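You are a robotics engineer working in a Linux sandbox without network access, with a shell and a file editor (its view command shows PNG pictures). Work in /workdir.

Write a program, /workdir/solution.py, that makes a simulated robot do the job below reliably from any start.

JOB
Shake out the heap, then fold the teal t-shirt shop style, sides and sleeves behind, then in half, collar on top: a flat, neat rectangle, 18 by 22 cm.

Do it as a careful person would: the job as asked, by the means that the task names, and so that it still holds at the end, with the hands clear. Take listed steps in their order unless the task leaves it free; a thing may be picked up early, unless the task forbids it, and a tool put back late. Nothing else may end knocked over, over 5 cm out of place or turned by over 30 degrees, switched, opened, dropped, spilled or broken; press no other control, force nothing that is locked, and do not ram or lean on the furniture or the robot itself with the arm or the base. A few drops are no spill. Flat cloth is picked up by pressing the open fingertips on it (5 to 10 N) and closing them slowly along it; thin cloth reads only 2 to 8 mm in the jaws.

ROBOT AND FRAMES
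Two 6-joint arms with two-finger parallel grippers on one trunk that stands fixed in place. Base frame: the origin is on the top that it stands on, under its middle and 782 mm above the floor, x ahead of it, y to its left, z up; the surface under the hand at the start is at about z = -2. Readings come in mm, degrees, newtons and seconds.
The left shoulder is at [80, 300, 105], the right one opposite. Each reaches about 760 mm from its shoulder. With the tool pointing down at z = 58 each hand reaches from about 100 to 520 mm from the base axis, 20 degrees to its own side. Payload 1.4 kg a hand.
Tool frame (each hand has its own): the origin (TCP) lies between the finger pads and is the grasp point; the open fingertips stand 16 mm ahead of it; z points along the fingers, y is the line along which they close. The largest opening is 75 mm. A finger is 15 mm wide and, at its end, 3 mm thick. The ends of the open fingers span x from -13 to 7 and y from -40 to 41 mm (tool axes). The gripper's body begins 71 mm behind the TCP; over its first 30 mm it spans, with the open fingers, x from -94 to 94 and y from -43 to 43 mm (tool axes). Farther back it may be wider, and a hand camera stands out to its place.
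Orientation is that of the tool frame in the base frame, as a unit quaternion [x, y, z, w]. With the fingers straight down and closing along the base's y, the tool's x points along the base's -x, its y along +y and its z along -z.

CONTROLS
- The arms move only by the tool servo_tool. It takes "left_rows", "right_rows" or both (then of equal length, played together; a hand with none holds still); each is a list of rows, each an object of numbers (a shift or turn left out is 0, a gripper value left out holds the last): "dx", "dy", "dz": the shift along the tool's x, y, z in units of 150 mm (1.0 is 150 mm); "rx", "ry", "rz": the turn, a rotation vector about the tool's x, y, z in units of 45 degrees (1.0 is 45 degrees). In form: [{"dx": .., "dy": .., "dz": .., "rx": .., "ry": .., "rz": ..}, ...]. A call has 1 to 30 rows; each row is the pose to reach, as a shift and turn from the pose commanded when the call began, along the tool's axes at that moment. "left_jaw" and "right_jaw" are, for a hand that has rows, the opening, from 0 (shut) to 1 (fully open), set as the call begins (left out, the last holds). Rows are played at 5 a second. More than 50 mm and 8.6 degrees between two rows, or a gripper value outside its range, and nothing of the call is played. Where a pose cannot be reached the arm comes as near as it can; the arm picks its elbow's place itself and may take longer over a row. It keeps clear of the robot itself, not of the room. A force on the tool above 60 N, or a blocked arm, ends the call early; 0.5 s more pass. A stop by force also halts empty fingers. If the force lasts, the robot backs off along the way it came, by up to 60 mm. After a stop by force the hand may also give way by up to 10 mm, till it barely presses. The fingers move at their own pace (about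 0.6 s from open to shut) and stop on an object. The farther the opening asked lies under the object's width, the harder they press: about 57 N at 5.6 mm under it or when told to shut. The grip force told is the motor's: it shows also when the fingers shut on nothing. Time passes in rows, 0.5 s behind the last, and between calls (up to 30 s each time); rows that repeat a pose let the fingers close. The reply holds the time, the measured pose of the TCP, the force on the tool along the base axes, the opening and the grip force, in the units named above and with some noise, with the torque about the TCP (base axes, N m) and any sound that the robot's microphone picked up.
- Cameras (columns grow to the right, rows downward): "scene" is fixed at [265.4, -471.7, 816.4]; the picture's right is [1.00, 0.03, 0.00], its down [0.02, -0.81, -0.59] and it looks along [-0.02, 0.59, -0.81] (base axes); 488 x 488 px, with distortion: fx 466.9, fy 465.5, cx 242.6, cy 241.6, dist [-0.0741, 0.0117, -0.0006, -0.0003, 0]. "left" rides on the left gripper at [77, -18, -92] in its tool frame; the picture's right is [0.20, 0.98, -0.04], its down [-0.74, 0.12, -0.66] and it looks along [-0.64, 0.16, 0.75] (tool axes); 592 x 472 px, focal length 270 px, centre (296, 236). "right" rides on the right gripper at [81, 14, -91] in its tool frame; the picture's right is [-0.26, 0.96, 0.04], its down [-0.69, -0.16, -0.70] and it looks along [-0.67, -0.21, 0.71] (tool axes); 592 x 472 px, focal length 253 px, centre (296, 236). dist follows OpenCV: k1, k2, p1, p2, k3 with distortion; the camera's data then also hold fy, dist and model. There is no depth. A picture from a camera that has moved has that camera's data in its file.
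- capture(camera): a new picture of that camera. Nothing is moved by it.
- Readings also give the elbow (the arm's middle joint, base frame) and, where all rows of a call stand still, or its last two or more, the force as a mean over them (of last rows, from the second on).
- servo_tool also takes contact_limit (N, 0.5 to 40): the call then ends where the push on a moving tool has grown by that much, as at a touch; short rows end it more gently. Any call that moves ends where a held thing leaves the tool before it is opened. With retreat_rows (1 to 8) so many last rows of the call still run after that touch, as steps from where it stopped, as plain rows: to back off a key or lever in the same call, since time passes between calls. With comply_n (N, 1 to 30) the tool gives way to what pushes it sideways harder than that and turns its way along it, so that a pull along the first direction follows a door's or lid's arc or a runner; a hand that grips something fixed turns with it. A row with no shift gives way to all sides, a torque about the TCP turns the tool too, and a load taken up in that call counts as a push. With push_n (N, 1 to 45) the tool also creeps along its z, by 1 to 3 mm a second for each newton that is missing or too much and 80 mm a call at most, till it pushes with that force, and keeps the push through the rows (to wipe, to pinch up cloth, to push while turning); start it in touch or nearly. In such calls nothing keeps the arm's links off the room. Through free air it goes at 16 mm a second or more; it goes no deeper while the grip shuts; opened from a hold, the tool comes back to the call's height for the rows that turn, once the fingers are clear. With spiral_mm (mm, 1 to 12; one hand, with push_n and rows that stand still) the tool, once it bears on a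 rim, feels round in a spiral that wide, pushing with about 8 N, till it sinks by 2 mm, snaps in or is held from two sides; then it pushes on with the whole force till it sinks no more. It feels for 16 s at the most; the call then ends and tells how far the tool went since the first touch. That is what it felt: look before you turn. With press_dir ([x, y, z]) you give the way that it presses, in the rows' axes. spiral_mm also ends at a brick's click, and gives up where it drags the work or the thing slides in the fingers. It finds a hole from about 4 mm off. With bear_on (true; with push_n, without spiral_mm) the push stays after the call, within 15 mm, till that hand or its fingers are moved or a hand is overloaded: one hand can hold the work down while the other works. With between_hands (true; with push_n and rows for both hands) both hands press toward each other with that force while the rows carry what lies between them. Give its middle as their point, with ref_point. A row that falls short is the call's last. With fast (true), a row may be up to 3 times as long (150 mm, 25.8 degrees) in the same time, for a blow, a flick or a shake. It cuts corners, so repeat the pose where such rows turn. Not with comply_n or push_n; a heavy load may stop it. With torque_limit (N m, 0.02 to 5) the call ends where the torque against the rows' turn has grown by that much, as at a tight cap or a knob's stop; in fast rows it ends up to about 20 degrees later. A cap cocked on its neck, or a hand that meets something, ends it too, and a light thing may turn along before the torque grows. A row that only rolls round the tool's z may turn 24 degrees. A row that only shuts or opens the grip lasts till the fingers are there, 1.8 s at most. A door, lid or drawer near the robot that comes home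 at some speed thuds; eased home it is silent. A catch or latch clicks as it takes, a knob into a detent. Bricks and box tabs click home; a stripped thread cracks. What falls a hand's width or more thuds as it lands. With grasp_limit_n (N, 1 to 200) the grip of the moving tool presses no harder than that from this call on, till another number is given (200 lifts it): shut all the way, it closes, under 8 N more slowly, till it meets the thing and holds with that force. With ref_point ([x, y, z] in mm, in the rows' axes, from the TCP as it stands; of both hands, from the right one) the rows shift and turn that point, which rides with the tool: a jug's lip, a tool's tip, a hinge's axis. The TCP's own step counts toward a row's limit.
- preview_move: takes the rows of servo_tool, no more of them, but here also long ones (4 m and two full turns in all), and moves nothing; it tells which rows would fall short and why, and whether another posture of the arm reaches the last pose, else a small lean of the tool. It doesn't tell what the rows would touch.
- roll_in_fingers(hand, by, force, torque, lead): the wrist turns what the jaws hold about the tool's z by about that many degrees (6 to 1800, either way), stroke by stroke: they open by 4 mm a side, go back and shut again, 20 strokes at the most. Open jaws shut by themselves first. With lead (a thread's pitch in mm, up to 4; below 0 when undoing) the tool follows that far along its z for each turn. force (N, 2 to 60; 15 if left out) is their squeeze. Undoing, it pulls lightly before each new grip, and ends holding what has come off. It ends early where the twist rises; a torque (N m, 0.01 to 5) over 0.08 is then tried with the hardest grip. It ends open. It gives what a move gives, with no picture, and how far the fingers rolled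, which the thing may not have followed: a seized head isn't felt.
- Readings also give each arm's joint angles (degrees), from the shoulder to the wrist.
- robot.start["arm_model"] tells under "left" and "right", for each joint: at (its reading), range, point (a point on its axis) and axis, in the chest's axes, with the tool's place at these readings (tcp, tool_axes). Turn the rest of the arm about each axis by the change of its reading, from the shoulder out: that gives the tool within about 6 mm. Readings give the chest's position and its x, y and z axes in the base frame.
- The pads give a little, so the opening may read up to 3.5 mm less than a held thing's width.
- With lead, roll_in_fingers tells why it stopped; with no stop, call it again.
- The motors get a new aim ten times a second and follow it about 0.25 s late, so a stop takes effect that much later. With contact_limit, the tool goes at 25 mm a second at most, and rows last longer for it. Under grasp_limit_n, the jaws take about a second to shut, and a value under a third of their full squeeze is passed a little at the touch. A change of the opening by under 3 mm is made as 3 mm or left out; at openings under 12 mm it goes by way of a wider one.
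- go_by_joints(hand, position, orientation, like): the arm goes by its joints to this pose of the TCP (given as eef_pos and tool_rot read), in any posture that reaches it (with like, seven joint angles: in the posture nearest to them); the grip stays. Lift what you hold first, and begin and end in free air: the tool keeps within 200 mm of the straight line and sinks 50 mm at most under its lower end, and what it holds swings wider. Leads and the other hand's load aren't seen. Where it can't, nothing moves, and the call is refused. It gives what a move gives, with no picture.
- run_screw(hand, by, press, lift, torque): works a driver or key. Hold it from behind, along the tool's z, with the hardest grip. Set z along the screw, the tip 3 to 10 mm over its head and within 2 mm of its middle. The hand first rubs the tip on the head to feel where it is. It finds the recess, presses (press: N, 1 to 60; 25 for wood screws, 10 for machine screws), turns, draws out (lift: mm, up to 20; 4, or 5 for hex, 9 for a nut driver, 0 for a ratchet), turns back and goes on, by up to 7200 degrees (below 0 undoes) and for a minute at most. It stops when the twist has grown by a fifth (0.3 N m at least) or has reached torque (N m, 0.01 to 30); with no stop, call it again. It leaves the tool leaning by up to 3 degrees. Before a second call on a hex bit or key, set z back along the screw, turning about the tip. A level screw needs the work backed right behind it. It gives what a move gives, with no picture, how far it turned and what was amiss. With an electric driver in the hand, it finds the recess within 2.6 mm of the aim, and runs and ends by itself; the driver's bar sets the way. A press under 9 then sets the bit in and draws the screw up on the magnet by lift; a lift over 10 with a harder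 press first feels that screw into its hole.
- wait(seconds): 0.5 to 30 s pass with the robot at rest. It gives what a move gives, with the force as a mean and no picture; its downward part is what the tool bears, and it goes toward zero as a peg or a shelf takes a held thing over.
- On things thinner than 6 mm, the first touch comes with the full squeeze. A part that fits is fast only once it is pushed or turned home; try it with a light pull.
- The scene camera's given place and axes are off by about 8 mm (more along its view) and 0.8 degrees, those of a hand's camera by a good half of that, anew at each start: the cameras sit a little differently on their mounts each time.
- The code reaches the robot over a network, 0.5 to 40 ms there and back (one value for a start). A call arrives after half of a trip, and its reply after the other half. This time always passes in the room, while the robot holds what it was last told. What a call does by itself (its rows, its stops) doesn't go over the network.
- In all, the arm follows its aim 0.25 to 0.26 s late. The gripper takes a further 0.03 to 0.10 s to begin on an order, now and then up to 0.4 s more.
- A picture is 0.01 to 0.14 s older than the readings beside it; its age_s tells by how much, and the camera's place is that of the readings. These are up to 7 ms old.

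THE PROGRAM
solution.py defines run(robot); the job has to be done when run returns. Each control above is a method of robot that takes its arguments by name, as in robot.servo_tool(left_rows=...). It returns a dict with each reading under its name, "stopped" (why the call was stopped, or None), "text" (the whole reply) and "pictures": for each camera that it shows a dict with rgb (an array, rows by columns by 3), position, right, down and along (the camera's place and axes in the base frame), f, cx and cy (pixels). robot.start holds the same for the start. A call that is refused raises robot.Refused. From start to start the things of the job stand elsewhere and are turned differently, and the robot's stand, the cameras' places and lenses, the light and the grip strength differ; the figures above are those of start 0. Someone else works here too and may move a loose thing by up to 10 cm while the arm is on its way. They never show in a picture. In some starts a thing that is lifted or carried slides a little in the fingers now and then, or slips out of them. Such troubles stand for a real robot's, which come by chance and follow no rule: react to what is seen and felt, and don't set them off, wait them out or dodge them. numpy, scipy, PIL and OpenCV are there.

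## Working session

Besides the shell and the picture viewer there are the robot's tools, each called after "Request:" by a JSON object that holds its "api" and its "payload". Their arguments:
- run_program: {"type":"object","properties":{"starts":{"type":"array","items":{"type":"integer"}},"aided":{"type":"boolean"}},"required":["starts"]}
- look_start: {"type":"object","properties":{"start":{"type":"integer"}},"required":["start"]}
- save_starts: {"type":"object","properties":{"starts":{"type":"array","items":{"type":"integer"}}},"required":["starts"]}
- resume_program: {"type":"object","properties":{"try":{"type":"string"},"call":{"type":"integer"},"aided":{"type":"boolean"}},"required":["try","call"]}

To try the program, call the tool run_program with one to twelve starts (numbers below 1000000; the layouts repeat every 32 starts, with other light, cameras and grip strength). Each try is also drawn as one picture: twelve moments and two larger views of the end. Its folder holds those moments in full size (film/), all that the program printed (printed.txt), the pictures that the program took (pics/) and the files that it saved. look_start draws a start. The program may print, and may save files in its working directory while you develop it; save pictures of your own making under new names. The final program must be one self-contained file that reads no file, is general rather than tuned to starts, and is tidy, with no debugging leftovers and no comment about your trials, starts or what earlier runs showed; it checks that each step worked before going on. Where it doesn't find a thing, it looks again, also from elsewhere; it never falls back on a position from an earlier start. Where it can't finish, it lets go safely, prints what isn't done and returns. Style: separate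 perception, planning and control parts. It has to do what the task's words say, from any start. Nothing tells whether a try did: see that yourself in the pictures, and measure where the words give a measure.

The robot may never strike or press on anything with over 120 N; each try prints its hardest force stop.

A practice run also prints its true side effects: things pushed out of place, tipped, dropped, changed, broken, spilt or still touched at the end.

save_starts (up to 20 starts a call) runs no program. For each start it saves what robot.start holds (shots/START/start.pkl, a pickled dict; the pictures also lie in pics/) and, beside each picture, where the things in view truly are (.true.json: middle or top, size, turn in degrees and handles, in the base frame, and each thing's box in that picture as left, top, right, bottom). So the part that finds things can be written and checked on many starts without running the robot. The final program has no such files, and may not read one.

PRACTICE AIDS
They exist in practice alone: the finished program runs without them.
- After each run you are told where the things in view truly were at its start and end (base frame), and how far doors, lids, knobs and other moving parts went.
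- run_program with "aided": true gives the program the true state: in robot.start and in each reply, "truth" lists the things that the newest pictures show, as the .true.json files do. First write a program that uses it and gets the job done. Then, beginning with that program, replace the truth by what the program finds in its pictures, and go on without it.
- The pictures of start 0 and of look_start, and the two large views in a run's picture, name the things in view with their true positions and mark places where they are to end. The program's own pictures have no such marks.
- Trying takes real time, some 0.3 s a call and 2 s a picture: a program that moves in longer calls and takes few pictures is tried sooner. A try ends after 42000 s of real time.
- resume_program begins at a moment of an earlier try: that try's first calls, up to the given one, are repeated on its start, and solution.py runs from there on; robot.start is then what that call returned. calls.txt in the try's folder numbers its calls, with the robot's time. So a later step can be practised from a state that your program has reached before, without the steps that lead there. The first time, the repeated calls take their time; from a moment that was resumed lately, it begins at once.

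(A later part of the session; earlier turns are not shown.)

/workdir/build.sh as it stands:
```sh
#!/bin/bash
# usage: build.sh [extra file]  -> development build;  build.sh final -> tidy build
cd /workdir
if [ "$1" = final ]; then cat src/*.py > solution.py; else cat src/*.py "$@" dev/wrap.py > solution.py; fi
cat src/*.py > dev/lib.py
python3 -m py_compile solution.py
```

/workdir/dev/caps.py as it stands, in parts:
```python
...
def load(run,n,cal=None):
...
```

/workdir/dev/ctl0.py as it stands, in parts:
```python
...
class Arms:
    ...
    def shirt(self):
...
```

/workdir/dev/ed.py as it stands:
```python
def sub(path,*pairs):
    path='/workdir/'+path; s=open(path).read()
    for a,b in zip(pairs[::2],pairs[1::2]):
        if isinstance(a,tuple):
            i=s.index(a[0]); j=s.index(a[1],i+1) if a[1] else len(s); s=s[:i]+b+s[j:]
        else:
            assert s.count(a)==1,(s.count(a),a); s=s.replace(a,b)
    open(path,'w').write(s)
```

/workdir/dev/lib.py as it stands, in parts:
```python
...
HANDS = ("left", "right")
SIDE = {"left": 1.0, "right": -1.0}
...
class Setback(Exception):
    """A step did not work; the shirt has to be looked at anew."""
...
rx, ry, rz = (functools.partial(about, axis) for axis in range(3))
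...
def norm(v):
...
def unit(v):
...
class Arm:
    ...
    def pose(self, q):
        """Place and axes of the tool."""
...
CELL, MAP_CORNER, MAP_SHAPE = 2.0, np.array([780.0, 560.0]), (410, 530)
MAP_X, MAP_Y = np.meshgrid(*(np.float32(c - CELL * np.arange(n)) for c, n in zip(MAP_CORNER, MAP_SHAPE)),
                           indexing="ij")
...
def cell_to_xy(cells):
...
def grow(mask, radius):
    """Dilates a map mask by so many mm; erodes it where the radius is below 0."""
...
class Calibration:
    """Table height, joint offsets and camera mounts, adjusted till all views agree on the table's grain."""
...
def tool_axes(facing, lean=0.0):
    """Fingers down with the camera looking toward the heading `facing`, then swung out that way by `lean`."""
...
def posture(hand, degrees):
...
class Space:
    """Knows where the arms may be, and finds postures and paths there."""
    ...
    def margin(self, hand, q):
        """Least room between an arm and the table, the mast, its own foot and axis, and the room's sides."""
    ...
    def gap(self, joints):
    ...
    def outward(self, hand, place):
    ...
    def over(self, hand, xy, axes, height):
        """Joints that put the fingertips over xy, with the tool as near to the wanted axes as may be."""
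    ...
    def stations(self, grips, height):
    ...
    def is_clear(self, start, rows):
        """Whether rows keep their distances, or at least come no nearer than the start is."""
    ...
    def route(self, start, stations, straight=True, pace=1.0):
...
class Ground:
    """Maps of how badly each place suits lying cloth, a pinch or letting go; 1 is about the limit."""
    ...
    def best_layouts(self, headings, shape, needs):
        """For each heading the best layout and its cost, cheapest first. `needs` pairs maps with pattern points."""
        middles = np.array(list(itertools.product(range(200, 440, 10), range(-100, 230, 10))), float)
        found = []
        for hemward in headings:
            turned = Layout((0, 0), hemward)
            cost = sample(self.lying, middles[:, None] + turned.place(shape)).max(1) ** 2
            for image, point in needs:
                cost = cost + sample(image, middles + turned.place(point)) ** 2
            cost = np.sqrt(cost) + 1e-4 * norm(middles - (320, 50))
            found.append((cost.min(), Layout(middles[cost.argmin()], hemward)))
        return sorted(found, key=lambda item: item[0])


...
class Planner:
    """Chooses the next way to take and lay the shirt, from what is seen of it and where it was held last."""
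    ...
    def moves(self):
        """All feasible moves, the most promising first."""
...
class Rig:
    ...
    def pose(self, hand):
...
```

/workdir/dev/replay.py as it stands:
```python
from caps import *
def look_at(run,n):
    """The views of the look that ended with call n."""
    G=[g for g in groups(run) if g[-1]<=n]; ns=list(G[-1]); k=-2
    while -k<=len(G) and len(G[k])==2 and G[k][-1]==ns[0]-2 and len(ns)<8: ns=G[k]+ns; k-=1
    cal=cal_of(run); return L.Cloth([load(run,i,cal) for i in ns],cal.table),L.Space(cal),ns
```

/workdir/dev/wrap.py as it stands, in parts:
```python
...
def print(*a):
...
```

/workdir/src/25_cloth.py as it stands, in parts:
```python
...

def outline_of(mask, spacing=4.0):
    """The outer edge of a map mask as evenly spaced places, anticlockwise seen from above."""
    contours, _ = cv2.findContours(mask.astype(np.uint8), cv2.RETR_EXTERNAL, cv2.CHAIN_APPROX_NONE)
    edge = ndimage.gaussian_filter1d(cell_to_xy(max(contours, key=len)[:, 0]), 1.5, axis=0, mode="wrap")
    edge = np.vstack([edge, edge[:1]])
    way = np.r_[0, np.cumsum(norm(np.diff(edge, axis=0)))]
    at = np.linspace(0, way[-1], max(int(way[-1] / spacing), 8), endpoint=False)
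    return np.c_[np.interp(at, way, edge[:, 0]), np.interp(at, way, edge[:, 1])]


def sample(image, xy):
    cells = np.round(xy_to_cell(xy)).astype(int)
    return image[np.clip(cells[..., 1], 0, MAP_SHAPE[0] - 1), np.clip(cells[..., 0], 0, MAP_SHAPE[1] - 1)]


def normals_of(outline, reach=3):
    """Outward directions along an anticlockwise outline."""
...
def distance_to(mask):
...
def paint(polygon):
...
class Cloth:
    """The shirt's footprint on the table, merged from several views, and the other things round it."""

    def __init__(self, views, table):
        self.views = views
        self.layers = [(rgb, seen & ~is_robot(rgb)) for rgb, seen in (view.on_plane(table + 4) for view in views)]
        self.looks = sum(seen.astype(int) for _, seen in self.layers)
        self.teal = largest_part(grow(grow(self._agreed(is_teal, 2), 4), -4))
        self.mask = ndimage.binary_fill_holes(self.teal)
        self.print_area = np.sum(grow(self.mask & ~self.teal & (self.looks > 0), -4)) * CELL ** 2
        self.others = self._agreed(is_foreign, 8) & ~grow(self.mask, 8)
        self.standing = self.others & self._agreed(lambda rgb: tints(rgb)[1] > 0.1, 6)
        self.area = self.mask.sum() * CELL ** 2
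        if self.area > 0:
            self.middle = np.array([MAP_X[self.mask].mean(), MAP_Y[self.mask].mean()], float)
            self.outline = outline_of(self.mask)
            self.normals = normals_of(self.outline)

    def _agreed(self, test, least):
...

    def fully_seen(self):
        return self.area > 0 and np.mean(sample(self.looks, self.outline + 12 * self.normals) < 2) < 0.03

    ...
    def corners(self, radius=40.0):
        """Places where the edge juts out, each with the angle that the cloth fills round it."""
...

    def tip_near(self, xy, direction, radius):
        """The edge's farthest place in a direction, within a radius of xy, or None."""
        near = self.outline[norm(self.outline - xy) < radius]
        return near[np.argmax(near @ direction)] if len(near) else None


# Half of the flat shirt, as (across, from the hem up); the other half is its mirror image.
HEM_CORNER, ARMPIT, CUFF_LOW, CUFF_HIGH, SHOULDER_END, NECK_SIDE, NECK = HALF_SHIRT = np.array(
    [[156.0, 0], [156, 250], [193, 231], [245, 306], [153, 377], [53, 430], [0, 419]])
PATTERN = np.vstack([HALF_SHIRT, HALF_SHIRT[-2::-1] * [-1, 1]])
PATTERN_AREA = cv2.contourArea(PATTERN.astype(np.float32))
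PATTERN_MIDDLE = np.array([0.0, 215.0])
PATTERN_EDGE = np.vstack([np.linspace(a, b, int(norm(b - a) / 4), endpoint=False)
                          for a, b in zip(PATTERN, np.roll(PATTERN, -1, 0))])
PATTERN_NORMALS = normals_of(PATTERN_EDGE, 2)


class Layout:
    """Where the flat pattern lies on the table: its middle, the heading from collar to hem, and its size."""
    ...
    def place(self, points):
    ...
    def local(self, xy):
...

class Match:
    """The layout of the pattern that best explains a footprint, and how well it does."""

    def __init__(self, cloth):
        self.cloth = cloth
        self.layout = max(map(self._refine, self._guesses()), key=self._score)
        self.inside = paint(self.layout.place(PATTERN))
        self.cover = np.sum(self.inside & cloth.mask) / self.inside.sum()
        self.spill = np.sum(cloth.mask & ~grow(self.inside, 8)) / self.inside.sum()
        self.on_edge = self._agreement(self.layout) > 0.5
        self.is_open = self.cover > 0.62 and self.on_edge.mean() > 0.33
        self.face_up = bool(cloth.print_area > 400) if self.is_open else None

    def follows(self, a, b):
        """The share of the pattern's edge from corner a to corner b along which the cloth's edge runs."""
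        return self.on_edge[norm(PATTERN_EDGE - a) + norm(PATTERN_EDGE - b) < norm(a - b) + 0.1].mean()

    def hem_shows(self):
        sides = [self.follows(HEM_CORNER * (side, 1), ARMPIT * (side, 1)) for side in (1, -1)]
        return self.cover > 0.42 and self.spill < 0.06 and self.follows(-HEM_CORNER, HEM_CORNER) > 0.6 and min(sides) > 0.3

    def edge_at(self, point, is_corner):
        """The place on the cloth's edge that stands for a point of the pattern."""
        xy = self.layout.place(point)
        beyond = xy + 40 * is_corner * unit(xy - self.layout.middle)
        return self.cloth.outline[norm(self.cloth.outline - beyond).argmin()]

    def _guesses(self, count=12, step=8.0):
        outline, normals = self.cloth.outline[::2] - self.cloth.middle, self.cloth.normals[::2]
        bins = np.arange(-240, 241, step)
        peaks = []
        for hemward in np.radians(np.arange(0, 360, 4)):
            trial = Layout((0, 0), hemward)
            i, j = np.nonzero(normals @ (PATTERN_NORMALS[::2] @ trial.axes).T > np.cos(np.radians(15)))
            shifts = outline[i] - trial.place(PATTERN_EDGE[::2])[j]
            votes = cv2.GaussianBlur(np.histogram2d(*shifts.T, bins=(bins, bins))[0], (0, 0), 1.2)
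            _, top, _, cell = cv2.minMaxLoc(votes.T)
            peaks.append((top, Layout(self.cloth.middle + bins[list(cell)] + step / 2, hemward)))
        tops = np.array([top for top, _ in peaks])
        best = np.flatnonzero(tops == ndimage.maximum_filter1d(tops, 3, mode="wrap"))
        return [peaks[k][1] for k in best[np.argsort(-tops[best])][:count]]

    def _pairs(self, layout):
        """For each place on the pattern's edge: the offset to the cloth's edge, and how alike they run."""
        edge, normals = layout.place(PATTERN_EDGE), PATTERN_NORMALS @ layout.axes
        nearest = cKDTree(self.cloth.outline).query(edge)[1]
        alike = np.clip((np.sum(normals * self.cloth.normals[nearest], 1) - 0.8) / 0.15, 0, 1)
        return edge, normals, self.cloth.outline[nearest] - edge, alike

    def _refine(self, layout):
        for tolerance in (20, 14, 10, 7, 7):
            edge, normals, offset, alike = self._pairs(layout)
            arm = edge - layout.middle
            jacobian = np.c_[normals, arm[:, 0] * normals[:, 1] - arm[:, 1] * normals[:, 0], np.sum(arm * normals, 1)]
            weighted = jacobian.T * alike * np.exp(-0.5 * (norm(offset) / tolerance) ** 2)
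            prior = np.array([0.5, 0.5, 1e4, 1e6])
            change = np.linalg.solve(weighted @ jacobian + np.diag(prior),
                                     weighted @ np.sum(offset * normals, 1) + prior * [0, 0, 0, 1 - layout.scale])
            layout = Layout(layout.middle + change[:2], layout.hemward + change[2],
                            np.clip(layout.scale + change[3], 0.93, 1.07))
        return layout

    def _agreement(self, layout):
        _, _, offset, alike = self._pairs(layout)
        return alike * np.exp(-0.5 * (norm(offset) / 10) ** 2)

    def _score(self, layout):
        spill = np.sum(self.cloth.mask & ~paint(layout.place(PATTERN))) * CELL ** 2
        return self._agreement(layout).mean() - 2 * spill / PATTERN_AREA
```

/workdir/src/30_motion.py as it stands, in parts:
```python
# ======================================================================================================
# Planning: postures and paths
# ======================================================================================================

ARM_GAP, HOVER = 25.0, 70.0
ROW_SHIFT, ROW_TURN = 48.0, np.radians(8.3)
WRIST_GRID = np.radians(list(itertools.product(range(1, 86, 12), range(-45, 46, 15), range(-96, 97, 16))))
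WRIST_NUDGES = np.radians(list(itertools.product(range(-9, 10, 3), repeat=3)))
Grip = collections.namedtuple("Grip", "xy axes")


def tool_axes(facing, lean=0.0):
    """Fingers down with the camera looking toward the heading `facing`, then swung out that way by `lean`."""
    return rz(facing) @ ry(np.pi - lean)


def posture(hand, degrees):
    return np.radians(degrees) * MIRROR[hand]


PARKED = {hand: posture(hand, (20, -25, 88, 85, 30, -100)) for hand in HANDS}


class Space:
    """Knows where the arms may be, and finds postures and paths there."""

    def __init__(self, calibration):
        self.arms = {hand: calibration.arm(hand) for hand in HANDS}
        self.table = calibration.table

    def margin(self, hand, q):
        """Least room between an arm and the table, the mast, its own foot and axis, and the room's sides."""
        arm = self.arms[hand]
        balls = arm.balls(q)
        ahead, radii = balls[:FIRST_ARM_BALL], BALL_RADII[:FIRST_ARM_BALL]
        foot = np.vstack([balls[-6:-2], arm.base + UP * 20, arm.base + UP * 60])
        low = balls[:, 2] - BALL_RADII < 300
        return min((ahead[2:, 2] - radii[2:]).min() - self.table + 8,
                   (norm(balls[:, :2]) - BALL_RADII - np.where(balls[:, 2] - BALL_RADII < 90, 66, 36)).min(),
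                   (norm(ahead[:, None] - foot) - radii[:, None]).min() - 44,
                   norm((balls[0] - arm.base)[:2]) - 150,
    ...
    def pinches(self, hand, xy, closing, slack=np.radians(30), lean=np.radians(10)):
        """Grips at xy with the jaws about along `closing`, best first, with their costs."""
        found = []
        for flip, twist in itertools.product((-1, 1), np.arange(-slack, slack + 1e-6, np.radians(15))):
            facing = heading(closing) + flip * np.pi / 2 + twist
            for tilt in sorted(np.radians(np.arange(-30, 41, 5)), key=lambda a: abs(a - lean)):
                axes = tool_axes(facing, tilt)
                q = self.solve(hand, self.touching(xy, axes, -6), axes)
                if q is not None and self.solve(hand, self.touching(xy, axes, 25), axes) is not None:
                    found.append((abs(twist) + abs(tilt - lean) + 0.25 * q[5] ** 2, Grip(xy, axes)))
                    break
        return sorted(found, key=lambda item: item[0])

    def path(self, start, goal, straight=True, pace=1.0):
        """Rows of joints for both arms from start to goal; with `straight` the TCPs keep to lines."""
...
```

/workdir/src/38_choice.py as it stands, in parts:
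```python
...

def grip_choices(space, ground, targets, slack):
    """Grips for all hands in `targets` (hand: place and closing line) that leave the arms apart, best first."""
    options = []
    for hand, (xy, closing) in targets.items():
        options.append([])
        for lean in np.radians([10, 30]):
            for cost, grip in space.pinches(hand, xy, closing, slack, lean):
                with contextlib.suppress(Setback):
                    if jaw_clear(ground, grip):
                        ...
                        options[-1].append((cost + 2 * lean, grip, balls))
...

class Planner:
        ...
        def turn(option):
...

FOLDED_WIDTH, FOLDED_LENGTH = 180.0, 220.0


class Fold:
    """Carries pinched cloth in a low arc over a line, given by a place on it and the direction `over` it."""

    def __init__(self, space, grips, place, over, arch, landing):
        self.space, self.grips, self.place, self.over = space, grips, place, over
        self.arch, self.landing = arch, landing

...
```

Request:
{"api": "resume_program", "payload": {"try": "028_start3", "call": 254, "aided": true}}

```text
start 3: the program ran to its end; ended at 326 s after 34 calls; force stops 0; side effects: none; picture: runs/029_start3/film.png
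truly, at the start (base frame, mm): teal t-shirt middle [401.0, 243.0, 26.0], its own corners (two of the hem, then the upper outer ends) [[421.0, 250.0, 1.0], [451.0, 286.0, 28.0], [434.0, 326.0, 0.0], [367.0, 203.0, 0.0]], the middle of its top edge [345.0, 316.0, 5.0], 20% lying open; green napkin middle [671.0, -177.0, -1.0], its own corners [[808.0, -311.0, -1.0], [807.0, -51.0, 0.0], [544.0, -48.0, -1.0], [545.0, -309.0, 0.0]], 100% lying open
truly, at the end (base frame, mm): teal t-shirt middle [384.0, 130.0, 13.0], its own corners (two of the hem, then the upper outer ends) [[410.0, 211.0, 10.0], [439.0, 192.0, 6.0], [351.0, 176.0, 22.0], [416.0, 113.0, 8.0]], the middle of its top edge [435.0, 227.0, 1.0], 27% lying open; green napkin middle [668.0, -183.0, -1.0], its own corners [[813.0, -308.0, -1.0], [795.0, -48.0, 0.0], [532.0, -64.0, 0.0], [550.0, -323.0, 0.0]], 100% lying open
truly, parts that move: lantern switch turns from 0 (shut) to 60 (open) degrees: 0 at the start, 0 to 0 on the way, 0 at the end
```

```bash
bash /workdir/dev/after.sh
```

```text
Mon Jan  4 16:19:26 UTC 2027
029_start3
LOOK 8 area 0.51 cover 0.49 edge 0.28 up None hemward 61 [280.5  50.7]
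strip [340.6  17.6] 60.52239383876771 width hem 171 mid 174
PLAN half {'left': (np.float64(45.0), np.float64(-30.0)), 'right': (np.float64(45.0), np.float64(30.0))}
LOOK 26 area 0.27 cover 0.27 edge 0.22 up None hemward 149 [530.  114.4]
288 326.1 s servo_tool
```

View /workdir/view/m.jpg

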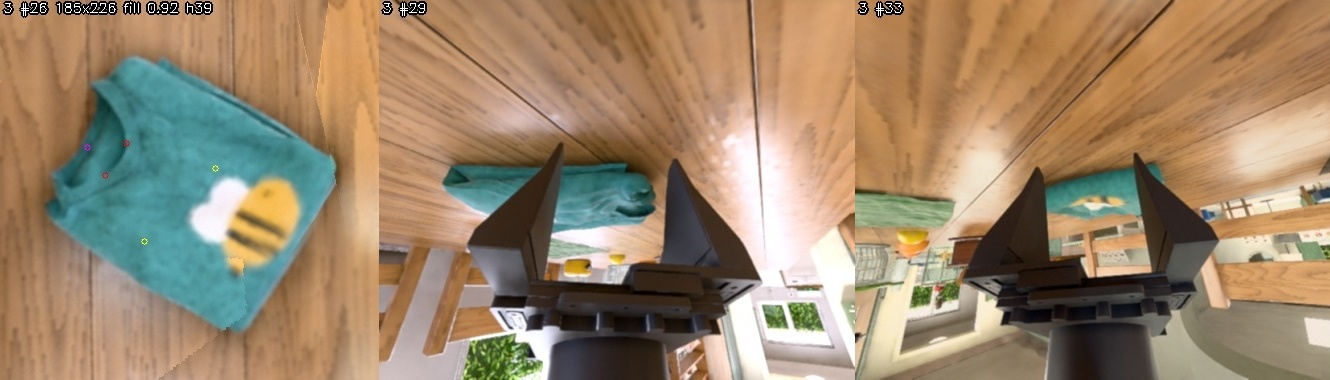

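```bash
cd /workdir/dev && cat > t15.py <<'E'
from replay import *
for st,n in ((12,24),(10,24),(13,27),(2,27)):
    C,S,ns=look_at('/workdir/runs/018_start%d'%st,n)
    m=next(L.Planner(S,C).moves()); hand=list(m.grips)[0]
    start={**L.PARKED,**S.stations(m.grips,60)}
    way=[(np.array([280.0,L.SIDE[hand]*y]),h) for y,h in ((100,330),(-110,500),(-160,410),(20,190),(200,50),(230,25))]
    rows=S.route(start,[{hand:S.over(hand,xy,L.tool_axes(S.outward(hand,xy)),h)} for xy,h in way])
    print(st,hand,m.grips[hand].xy,S.is_clear(start,rows))
    for r in rows:
        if S.gap(r)<25 or min(S.margin(h,r[h]) for h in L.HANDS)<-6: print('   gap %.0f'%S.gap(r),round(S.margin(hand,r[hand])),S.arms[hand].pose(r[hand])[0],np.degrees(r[hand]))
D=pickle.load(open('layouts.pkl','rb')); print(type(D), list(D.items())[0] if isinstance(D,dict) else D[0])
E
python3 t15.py | cut -c1-900
```

```text
12 left [304.8 129.1] False
   gap 20 63 [ 273.5 -145.3  418.8] [-66.1  17.   40.4  46.2   0.   -3. ]
10 left [306.1 179.9] False
   gap 22 60 [ 273.7 -145.1  419.2] [-65.1  18.8  41.6  51.8  -2.9  23. ]
13 left [399.2 222.3] False
   gap 17 66 [ 273.  -145.5  416.5] [-65.1  17.4  40.9  49.5  -0.   -0. ]
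2 left [399.7 267. ] False
   gap 24 64 [ 272.4 -129.1  448.2] [-63.2  14.9  41.2  49.4  -0.1   3. ]
   gap 14 64 [ 272.7 -145.6  419.3] [-64.   18.5  39.8  51.6  -0.1   3. ]
<class 'dict'> (0, {'teal t-shirt': {'name': 'teal t-shirt', 'centre': [277.0, 259.0, 21.0], 'corners': [[155.0, 229.0, 9.0], [328.0, 139.0, 7.0], [367.0, 290.0, 3.0], [238.0, 342.0, 11.0]], 'top_z': 72.0, 'own_corners': [[252.0, 240.0, -1.0], [235.0, 181.0, -1.0], [240.0, 177.0, 15.0], [284.0, 305.0, -1.0]], 'lies_open': 0.23, 'neck': [174.0, 226.0, 2.0], 'box': [117, 0, 390, 64]}, 'green napkin': {'name': 'green napkin', 'centre': [525.0, -191.0, -2.0], 'corners': [[404.0, -56.0, -2.0], [392.0, -316.0, -2.0], [655.0, -331.0, -2.0], [666.0, -71.0, -2.0]], 'top_z': -1.0, 'own_corners': [[655.0, -331.0, -2.0], [666.0, -71.0, -2.0], [404.0, -56.0, -2.0], [392.0, -316.0, -2.0]], 'lies_open': 1.0}, 'bean bowl': {'name': 'bean bowl', 'centre': [726.0, 133.0, 23.0], 'size': [100.0, 95.0, 51.0], 'yaw': 103.0, 'tilt': 0, 'foot_top_z': [-2.0, 49.0]}, 'wind-up lantern': {'name': 'wind-up lantern',
```

```bash
cd /workdir/dev && cat > t15.py <<'E'
from replay import *
D=pickle.load(open('layouts.pkl','rb')); out=[]
for k,d in sorted(D.items()):
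    c=np.array(d['green napkin']['own_corners'])[:,:2]; nl=c[np.argmax(c@[-1,1])]; fl=c[np.argmax(c@[1,1])]; nr=c[np.argmax(c@[-1,-1])]
    o=sorted((t['centre'][0]-max(t['size'][:2])/2,t['centre'][1],n) for n,t in d.items() if 'size' in t and 'centre' in t and 'chair' not in n and t['centre'][2]>-10)
    out.append('%d:(%d,%d|%d|%d) %s %d,%d'%(k,*nl,nr[0],fl[1],o[0][2][-4:],*o[0][:2]))
print('; '.join(out))
S=L.Space(L.Calibration())
for p in [(20,-25,88,85,30,-100),(-20,-25,88,85,30,-100),(20,-35,80,85,0,-100),(25,-35,70,85,0,-60),(30,-35,65,85,0,-90),(10,-38,80,85,0,-90)]:
    q=L.posture('right',p); a=S.over('left',np.array([280.,-160]),L.tool_axes(S.outward('left',np.array([280.,-160]))),410)
    print(p,S.arms['right'].pose(q)[0],round(S.margin('right',q)),round(S.gap({'left':a,'right':q})))
E
python3 t15.py
```

```text
Traceback (most recent call last):
  File "/workdir/dev/t15.py", line 6, in <module>
    out.append('%d:(%d,%d|%d|%d) %s %d,%d'%(k,*nl,nr[0],fl[1],o[0][2][-4:],*o[0][:2]))
                                                              ~^^^
IndexError: list index out of range
```

```bash
cd /workdir/dev && sed -i "s/>-10)$/>-10) or [(0,0,'')]/" t15.py && python3 t15.py
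```

```text
0:(404,-56|392|-71) bowl 676,133; 1:(453,-86|433|-111) tern 704,-394; 2:(496,-11|505|-5) bowl 749,189; 3:(544,-48|545|-51)  0,0; 4:(505,13|531|35) bowl 672,194; 5:(429,-81|395|-118) bowl 665,52; 6:(388,-17|405|-4) bowl 599,182; 7:(450,0|474|21) bowl 666,269; 8:(475,-86|457|-108) bowl 686,49; 9:(364,-160|334|-194) bowl 632,70; 10:(375,-83|350|-112) bowl 616,114; 11:(462,-55|456|-64) bowl 660,191; 12:(425,-151|404|-175) bowl 654,41; 13:(545,-52|547|-54)  0,0; 14:(493,-21|494|-23) bowl 725,125; 15:(455,-93|424|-129) tern 710,-391; 16:(499,-18|516|-5) bowl 693,243; 17:(354,-113|340|-130) bowl 594,130; 18:(431,-98|433|-100) bowl 710,115; 19:(539,-70|535|-78)  0,0; 20:(377,-127|359|-148) bowl 631,-3; 21:(414,-108|404|-122) bowl 626,35; 22:(429,-56|442|-46) half 738,-93; 23:(530,-19|526|-26)  0,0; 24:(407,-71|382|-100) bowl 694,93; 25:(466,-7|480|5) bowl 727,175; 26:(457,-126|424|-162) tern 742,-467; 27:(412,-64|378|-102) tern 683,-432; 28:(496,-40|494|-45) bowl 755,144; 29:(420,-85|429|-78) bowl 609,169; 30:(399,-135|377|-160) bowl 639,86; 31:(434,-69|440|-66) bowl 694,180
(20, -25, 88, 85, 30, -100) [ 298.5 -258.5  346.5] 38 28
(-20, -25, 88, 85, 30, -100) [ 216.  -114.9  346.5] -6 -5
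(20, -35, 80, 85, 0, -100) [ 251.8 -323.7  388.3] 1 37
(25, -35, 70, 85, 0, -60) [ 218.4 -331.8  417.2] -31 73
(30, -35, 65, 85, 0, -90) [ 217.8 -340.3  461.9] -49 52
(10, -38, 80, 85, 0, -90) [ 233.7 -286.   390.7] -19 33
```

```bash
cd /workdir && cp -r src dev/src_v018 && python3 - <<'E'
import sys; sys.path.insert(0,'dev')
from ed import sub
# ---------------- perception
sub('src/25_cloth.py',
'''    def __init__(self, views, table):
        self.views = views
''','''    def __init__(self, views, table, earlier=None):
        self.views = views
''',
'''        self.print_area = np.sum(grow(self.mask & ~self.teal & (self.looks > 0), -4)) * CELL ** 2
        self.others = self._agreed(is_foreign, 8) & ~grow(self.mask, 8)
''','''        self.print_area = self.unteal_area(self.mask)
        self.others = np.where(grow(self.mask, 12), earlier is not None and earlier.others, self._agreed(is_foreign, 8))
''',
'''    def fully_seen(self):''','''    def unteal_area(self, within):
        return np.sum(grow(within & ~self.teal & (self.looks > 0), -4)) * CELL ** 2

    def fully_seen(self):''',
('    def tip_near(','\n\n# Half of the flat'),'''    def edge_near(self, xy):
        return self.outline[norm(self.outline - xy).argmin()]
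''',
'''PATTERN_NORMALS = normals_of(PATTERN_EDGE, 2)
''','''FOLDED_WIDTH, FOLDED_LENGTH = 180.0, 220.0
CREASE = FOLDED_WIDTH / 2 - 1


def shape_with(folded):
    """The pattern's edge when the given sides (1, -1) are folded in."""
    low, high = (side * CREASE if side in folded else side * np.inf for side in (-1, 1))
    return evenly(np.c_[np.clip(PATTERN_EDGE[:, 0], low, high), PATTERN_EDGE[:, 1]])
''',
('PATTERN_EDGE = np.vstack','FOLDED_WIDTH'),'PATTERN_EDGE = evenly(PATTERN)\n',
('def outline_of(','def sample('),'''def evenly(polygon, spacing=4.0):
    """Evenly spaced places round a polygon."""
    edge = np.vstack([polygon, polygon[:1]])
    way = np.r_[0, np.cumsum(norm(np.diff(edge, axis=0)))]
    at = np.linspace(0, way[-1], max(int(way[-1] / spacing), 8), endpoint=False)
    return np.c_[np.interp(at, way, edge[:, 0]), np.interp(at, way, edge[:, 1])]


def outline_of(mask):
    """The outer edge of a map mask, anticlockwise seen from above."""
    contours, _ = cv2.findContours(mask.astype(np.uint8), cv2.RETR_EXTERNAL, cv2.CHAIN_APPROX_NONE)
    return evenly(ndimage.gaussian_filter1d(cell_to_xy(max(contours, key=len)[:, 0]), 1.5, axis=0, mode="wrap"))


''',
('class Match:','    def _guesses('),'''class Match:
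    """The layout of the pattern that best explains a footprint, and how well it does.

    With `hemward`, the shirt is known to lie at about that heading, with the sides in `folded` folded in.
    """

    def __init__(self, cloth, hemward=None, folded=()):
        self.cloth, self.folded = cloth, folded
        self.shape = shape_with(folded)
        self.normals = normals_of(self.shape, 2)
        self.layout = max(map(self._refine, self._guesses(hemward)), key=self._score)
        self.inside = paint(self.layout.place(self.shape))
        self.cover = np.sum(self.inside & cloth.mask) / self.inside.sum()
        self.spill = np.sum(cloth.mask & ~grow(self.inside, 8)) / self.inside.sum()
        self.on_edge = self._agreement(self.layout) > 0.5
        self.is_open = self.cover > 0.62 and self.on_edge.mean() > 0.33
        self.face_up = bool(cloth.print_area > 400) if self.is_open else None

    def follows(self, a, b):
        """The share of the pattern's edge from corner a to corner b along which the cloth's edge runs."""
        return self.on_edge[norm(self.shape - a) + norm(self.shape - b) < norm(a - b) + 0.1].mean()

    def hem_shows(self):
        sides = [self.follows(HEM_CORNER * (side, 1), ARMPIT * (side, 1)) for side in (1, -1)]
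        return self.cover > 0.42 and self.spill < 0.06 and self.follows(-HEM_CORNER, HEM_CORNER) > 0.6 and min(sides) > 0.3

    def edge_at(self, point, is_corner=False):
        """The place on the cloth's edge that stands for a point of the pattern."""
        xy = self.layout.place(point)
        return self.cloth.edge_near(xy + 40 * is_corner * unit(xy - self.layout.middle))

    def flaw(self):
        """How far the cloth juts out of the shape or falls short of it; spread sleeves are left out."""
        def counts(points):
            side = np.sign(points[:, 0])
            return np.isin(side, self.folded) | (side * points[:, 0] < 110) | (points[:, 1] < 170)

        short = sample(distance_to(self.cloth.mask), self.layout.place(self.shape[counts(self.shape)]))
        jut = sample(distance_to(self.inside), self.cloth.outline[counts(self.layout.local(self.cloth.outline))])
        return max(np.percentile(short, 96), np.percentile(jut, 98))

    def sleeve_tip(self, side):
        """The upper corner of a cuff as a point of the layout, or None where the sleeve is tucked in."""
        for tip, angle in self.cloth.corners():
            point = self.layout.local(tip)
            if norm(point - CUFF_HIGH * (side, 1)) < 55 and point[1] > 278 and angle < np.radians(130):
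                return point
        return None

    def crease_at(self, side, lengths):
        """How far a folded side's edge truly lies from the middle line, at so many mm from the hem."""
        u, v = self.layout.local(self.cloth.outline).T
        on_crease = (side * self.cloth.normals @ self.layout.axes[0] > 0.8) & (v > 15) & (v < 380)
        if on_crease.sum() < 20:
            raise Setback("a folded side is not straight")
        return side * np.polyval(np.polyfit(v[on_crease], u[on_crease], 1), lengths)

''',
('    def _guesses(','        bins = '),'''    def _guesses(self, about_heading, count=12, step=8.0):
        outline, normals = self.cloth.outline[::2] - self.cloth.middle, self.cloth.normals[::2]
        headings = np.radians(range(0, 360, 4)) if about_heading is None else about_heading + np.radians(range(-40, 41, 4))
''',
'for hemward in np.radians(np.arange(0, 360, 4)):','for hemward in headings:',
'(PATTERN_NORMALS[::2] @ trial.axes)','(self.normals[::2] @ trial.axes)',
'trial.place(PATTERN_EDGE[::2])[j]','trial.place(self.shape[::2])[j]',
'layout.place(PATTERN_EDGE), PATTERN_NORMALS @ layout.axes','layout.place(self.shape), self.normals @ layout.axes',
('    def _score(',''),'''    def _score(self, layout):
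        spill = np.sum(self.cloth.mask & ~paint(layout.place(self.shape))) * CELL ** 2
        return self._agreement(layout).mean() - (0.5 if self.folded else 2) * spill / PATTERN_AREA


class Packet:
    """Measures of the folded shirt."""

    def __init__(self, cloth):
        hull = cv2.convexHull(cloth.outline.astype(np.float32))
        self.width, self.length = sorted(cv2.minAreaRect(hull)[1])
        self.fill = cv2.contourArea(hull) / (self.width * self.length)
        self.front_shows = cloth.unteal_area(grow(paint(hull[:, 0]), -20)) > 600

    def is_neat(self, tolerance):
        return (max(abs(self.width - FOLDED_WIDTH), abs(self.length - FOLDED_LENGTH)) < tolerance
                and self.fill > 0.85 and self.front_shows)


''')
sub('src/30_motion.py',"np.arange(-30, 41, 5)","np.arange(-30, 46, 5)")
sub('src/38_choice.py',('# ======================================================================================================\n# Planning: folds',''),'',
"for lean in np.radians([10, 30]):","for lean in np.radians(leans):",
"def grip_choices(space, ground, targets, slack):","def grip_choices(space, ground, targets, slack=np.pi / 2, leans=(10, 30)):")
open('src/39_folds.py','w').write('''# ======================================================================================================
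# Planning: folds
# ======================================================================================================

Track = collections.namedtuple("Track", "closing path")


def waypoints(places, heights, yaws=0.0):
    """Rows of a path: the fingertips' place, their height over the table, and the hand's turn."""
    return np.c_[places, np.broadcast_to(heights, len(places)), np.broadcast_to(yaws, len(places))]


def arc(taken, start, end, arch, landing):
    """The path that draws pinched cloth out to `start` and carries it over to `end`."""
    share = np.linspace(0, 1, 19)
    places = start + np.outer(1 - np.cos(share * np.pi), end - start) / 2
    heights = 8 + (landing - 8) * share + arch * norm(end - start) / 2 * np.sin(share * np.pi)
    return np.vstack([waypoints([taken], 10), waypoints(places, heights)])


class Stroke:
    """Both hands take the lying cloth, move along paths, and slip off it in the direction `onward`."""

    def __init__(self, space, grips, paths, onward):
        self.space, self.grips, self.paths = space, grips, paths
        self.exit = [self._station(-1, further * onward, dict.fromkeys(HANDS, -rise))
                     for further, rise in ((8, 1), (20, 8), (22, 60))]

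    def stations(self, depths=dict.fromkeys(HANDS, 0.0)):
        return [self._station(k, 0.0, depths) for k in range(len(self.paths["left"]))]

    def _station(self, k, shift, depths):
        return {hand: self.space.over(hand, path[k, :2] + shift, rz(path[k, 3]) @ self.grips[hand].axes,
                                      path[k, 2] - depths[hand]) for hand, path in self.paths.items()}

    @classmethod
    def plan(cls, space, ground, tracks, onward, **grip_options):
        """A stroke along two tracks that the arms can make, or None."""
        tracks = dict(zip(HANDS, sorted(tracks, key=lambda track: -track.path[0, 1])))
        targets = {hand: (track.path[0, :2], track.closing) for hand, track in tracks.items()}
        for grips in itertools.islice(grip_choices(space, ground, targets, **grip_options), 12):
            with contextlib.suppress(Setback):
                stroke = cls(space, grips, {hand: track.path for hand, track in tracks.items()}, onward)
                above = space.stations(grips, HOVER)
                if space.is_clear(above, space.route(above, stroke.stations() + stroke.exit)):
                    return stroke
        return None


class Folder:
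    """Plans the strokes that fold a shirt which lies flat and face down."""

    HEM_GRIP, SHOULDER_GRIP, COLLAR_GRIP = np.array([[153.0, 18], [147, 378], [68, 416]])
    # A side's path that frees a tucked sleeve, as (inward, up): it is shaken, laid in and drawn out again.
    FREEING = np.array([(0, 10), (-5, 12), (18, 50), (65, 110)] + [(95, 150), (130, 150)] * 3
                       + [(95, 150), (60, 118), (55, 105), (52, 95), (85, 60), (105, 35), (112, 20), (85, 20), (60, 20),
                          (30, 16), (5, 12), (-18, 8)], float)
    # Cloth that the crease and the pinch use up, at the hem, the sleeve and the collar.
    HEM_USE, SLEEVE_USE, COLLAR_USE = 30.0, 50.0, 25.0

    def __init__(self, space, match):
        self.space, self.match, self.cloth, self.layout = space, match, match.cloth, match.layout
        self.ground = Ground(match.cloth)

    def _plan(self, tracks, onward, **grip_options):
        return Stroke.plan(self.space, self.ground, tracks, onward, **grip_options)

    def _hem_grip(self, side):
        return self.match.edge_at((self.HEM_GRIP + (17, 0)) * (side, 1)) - 3 * side * self.layout.axes[0]

    def free_sleeve(self, side):
        inward = -side * self.layout.axes[0]
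        edge = self.match.edge_at((self.SHOULDER_GRIP + (3, 7)) * (side, 1))
        closing = self.cloth.inward(edge)
        shifts = np.outer(self.FREEING[:, 0], inward)
        return self._plan([Track(inward, waypoints(self._hem_grip(side) + shifts, self.FREEING[:, 1])),
                           Track(closing, waypoints(edge + 6 * closing + shifts, self.FREEING[:, 1]))], -inward)

    def fold_side(self, side):
        """Folds a side in by hem corner and sleeve, so that its crease runs parallel to the other side's."""
        layout, match = self.layout, self.match
        inward, creases = -side * layout.axes[0], np.full(2, CREASE)
        if match.folded:
            creases = np.clip(2 * CREASE - layout.scale * match.crease_at(-side, [15, 306]), CREASE - 18, CREASE + 18)
        hem = self._hem_grip(side)
        hem_flap = (layout.middle - hem) @ inward + 3 - creases[0]
        tip = match.sleeve_tip(side)
        edge = match.edge_at((290 * side, 310)) if tip is None else layout.place(tip)
        drawn_out = edge - 5 * inward if tip is None else layout.place(CUFF_HIGH * (side, 1))
        sleeve_flap = (layout.middle - drawn_out) @ inward - creases[1]
        return self._plan([
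            Track(inward, arc(hem, hem - 6 * inward, hem + (2 * hem_flap - self.HEM_USE - 6) * inward, 1.1, 10)),
            Track(inward, arc(edge + 7 * self.cloth.inward(edge), drawn_out,
                              drawn_out + (2 * sleeve_flap - self.SLEEVE_USE) * inward, 0.8, 14))], inward)

    def fold_in_half(self):
        hemward = -self.layout.axes[1]
        u, v = self.layout.local(self.cloth.outline).T
        hem, top = (self.cloth.outline @ hemward)[[np.argmin(np.abs(u) + np.abs(v)), np.argmax(v)]]
        tracks = []
        for side in (1, -1):
            taken = self.cloth.outline[np.argmin(np.abs(u - side * self.COLLAR_GRIP[0]) + 1e3 * (v < 300))] + 4 * hemward
            start = taken + 4 * side * self.layout.axes[0]
            travel = hem + top - 2 * taken @ hemward - self.COLLAR_USE
            tracks.append(Track(hemward, arc(taken, start, start + travel * hemward, 0.6, 20)))
        return self._plan(tracks, hemward, slack=np.radians(45), leans=(30, 45))


''')
E
./build.sh final; cat > dev/feas.py <<'E'
# feasibility maps of the fold strokes on an ideal shirt
import sys,time,pickle; sys.path.insert(0,'/workdir/dev')
import numpy as np, lib as L, cv2
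from multiprocessing import Pool
cv2.setNumThreads(1)
S=L.Space(L.Calibration())
def ideal(Y,folded,others=None):
    C=L.Cloth.__new__(L.Cloth); C.mask=C.teal=L.paint(Y.place(L.shape_with(folded))); C.standing=np.zeros(L.MAP_SHAPE,bool); C.others=C.standing if others is None else others
    C.outline=L.outline_of(C.mask); C.normals=L.normals_of(C.outline); C.middle=np.array([L.MAP_X[C.mask].mean(),L.MAP_Y[C.mask].mean()],float); C.area=C.mask.sum()*4; C.print_area=0
    M=L.Match.__new__(L.Match); M.cloth,M.folded,M.layout,M.shape=C,folded,Y,L.shape_with(folded); return M
def one(a):
    op,th,x,y=a; Y=L.Layout((x,y),np.radians(th)); t=time.time()
    F=L.Folder(S,ideal(Y,{'far':(),'near':(-1,),'half':(1,-1)}[op]))
    if op=='half': ok=F.fold_in_half()
    else: s=-1 if op=='far' else 1; ok=F.fold_side(s) and F.free_sleeve(s)
    return a,(bool(ok),time.time()-t)
if __name__=='__main__':
    TH=range(0,91,15); X=range(250,440,30); Yy=range(150,-100,-30); ops=sys.argv[1:]
    with Pool(2) as p: R=dict(p.map(one,[(op,th,x,y) for op in ops for th in TH for x in X for y in Yy],4))
    pickle.dump(R,open('/tmp/feas_%s.pkl'%'_'.join(ops),'wb'))
    for op in ops:
        print(op,'theta',list(TH),'y',Yy,'mean t %.1f max %.1f'%(np.mean([v[1] for k,v in R.items() if k[0]==op]),np.max([v[1] for k,v in R.items() if k[0]==op])))
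        for x in X[::-1]: print(x,*[''.join('#' if R[op,th,x,y][0] else '.' for y in Yy) for th in TH])
E
cd dev && export OMP_NUM_THREADS=1 OPENBLAS_NUM_THREADS=1 && time python3 feas.py half far near
```

```text
half theta [0, 15, 30, 45, 60, 75, 90] y range(150, -100, -30) mean t 0.3 max 2.9
430 ######### ######### ######### .######## .#######. ..#...... .........
400 ######### .######## ######### ######### ..######. .###..... .........
370 .######## .######## .######## .######## ..######. ..###.... .........
340 ..####### ...#####. .######## .######## ...#####. ...##.... .........
310 ....#.#.. ......... ......... ....##### ..#.####. ......... .........
280 ......... ......... ......... ......... ......... ......... .........
250 ......... ......... ......... ......... ......... ......... .........
far theta [0, 15, 30, 45, 60, 75, 90] y range(150, -100, -30) mean t 0.3 max 1.0
430 ......... ......... ......... ###...... ######... .######## .....####
400 ......... ......... ......... .####.... ######### ######### ...######
370 ......... ......... ....#.... .######.. ######### ######### .########
340 ......... ......... ....###.. ..####### ######### ######### #########
310 ......... ......... ....####. ..####### ######### ######### #########
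280 ......... ......... ....####. .#######. ######### ######### #########
250 ......... ......... ....##... .######.. ########. ######### #########
near theta [0, 15, 30, 45, 60, 75, 90] y range(150, -100, -30) mean t 0.3 max 2.0
430 ......... ......... ......### ...###### ..####### .######## #########
400 ......... ......... ......### ...###### ..####### .######## #..######
370 ......... ......... .....#### ...###### ..####### .#######. .....###.
340 ......... ......... .....#### ...###### ..####### .#...##.. .........
310 ......... ......... .....#### ..###..#. ..#...... ......... .........
280 ......... ......... ....##... ...#..... ......... ......... .........
250 ......... ......... ......... ......... ......... ......... .........
real	3m26.671s
user	6m45.375s
sys	0m4.959s
```

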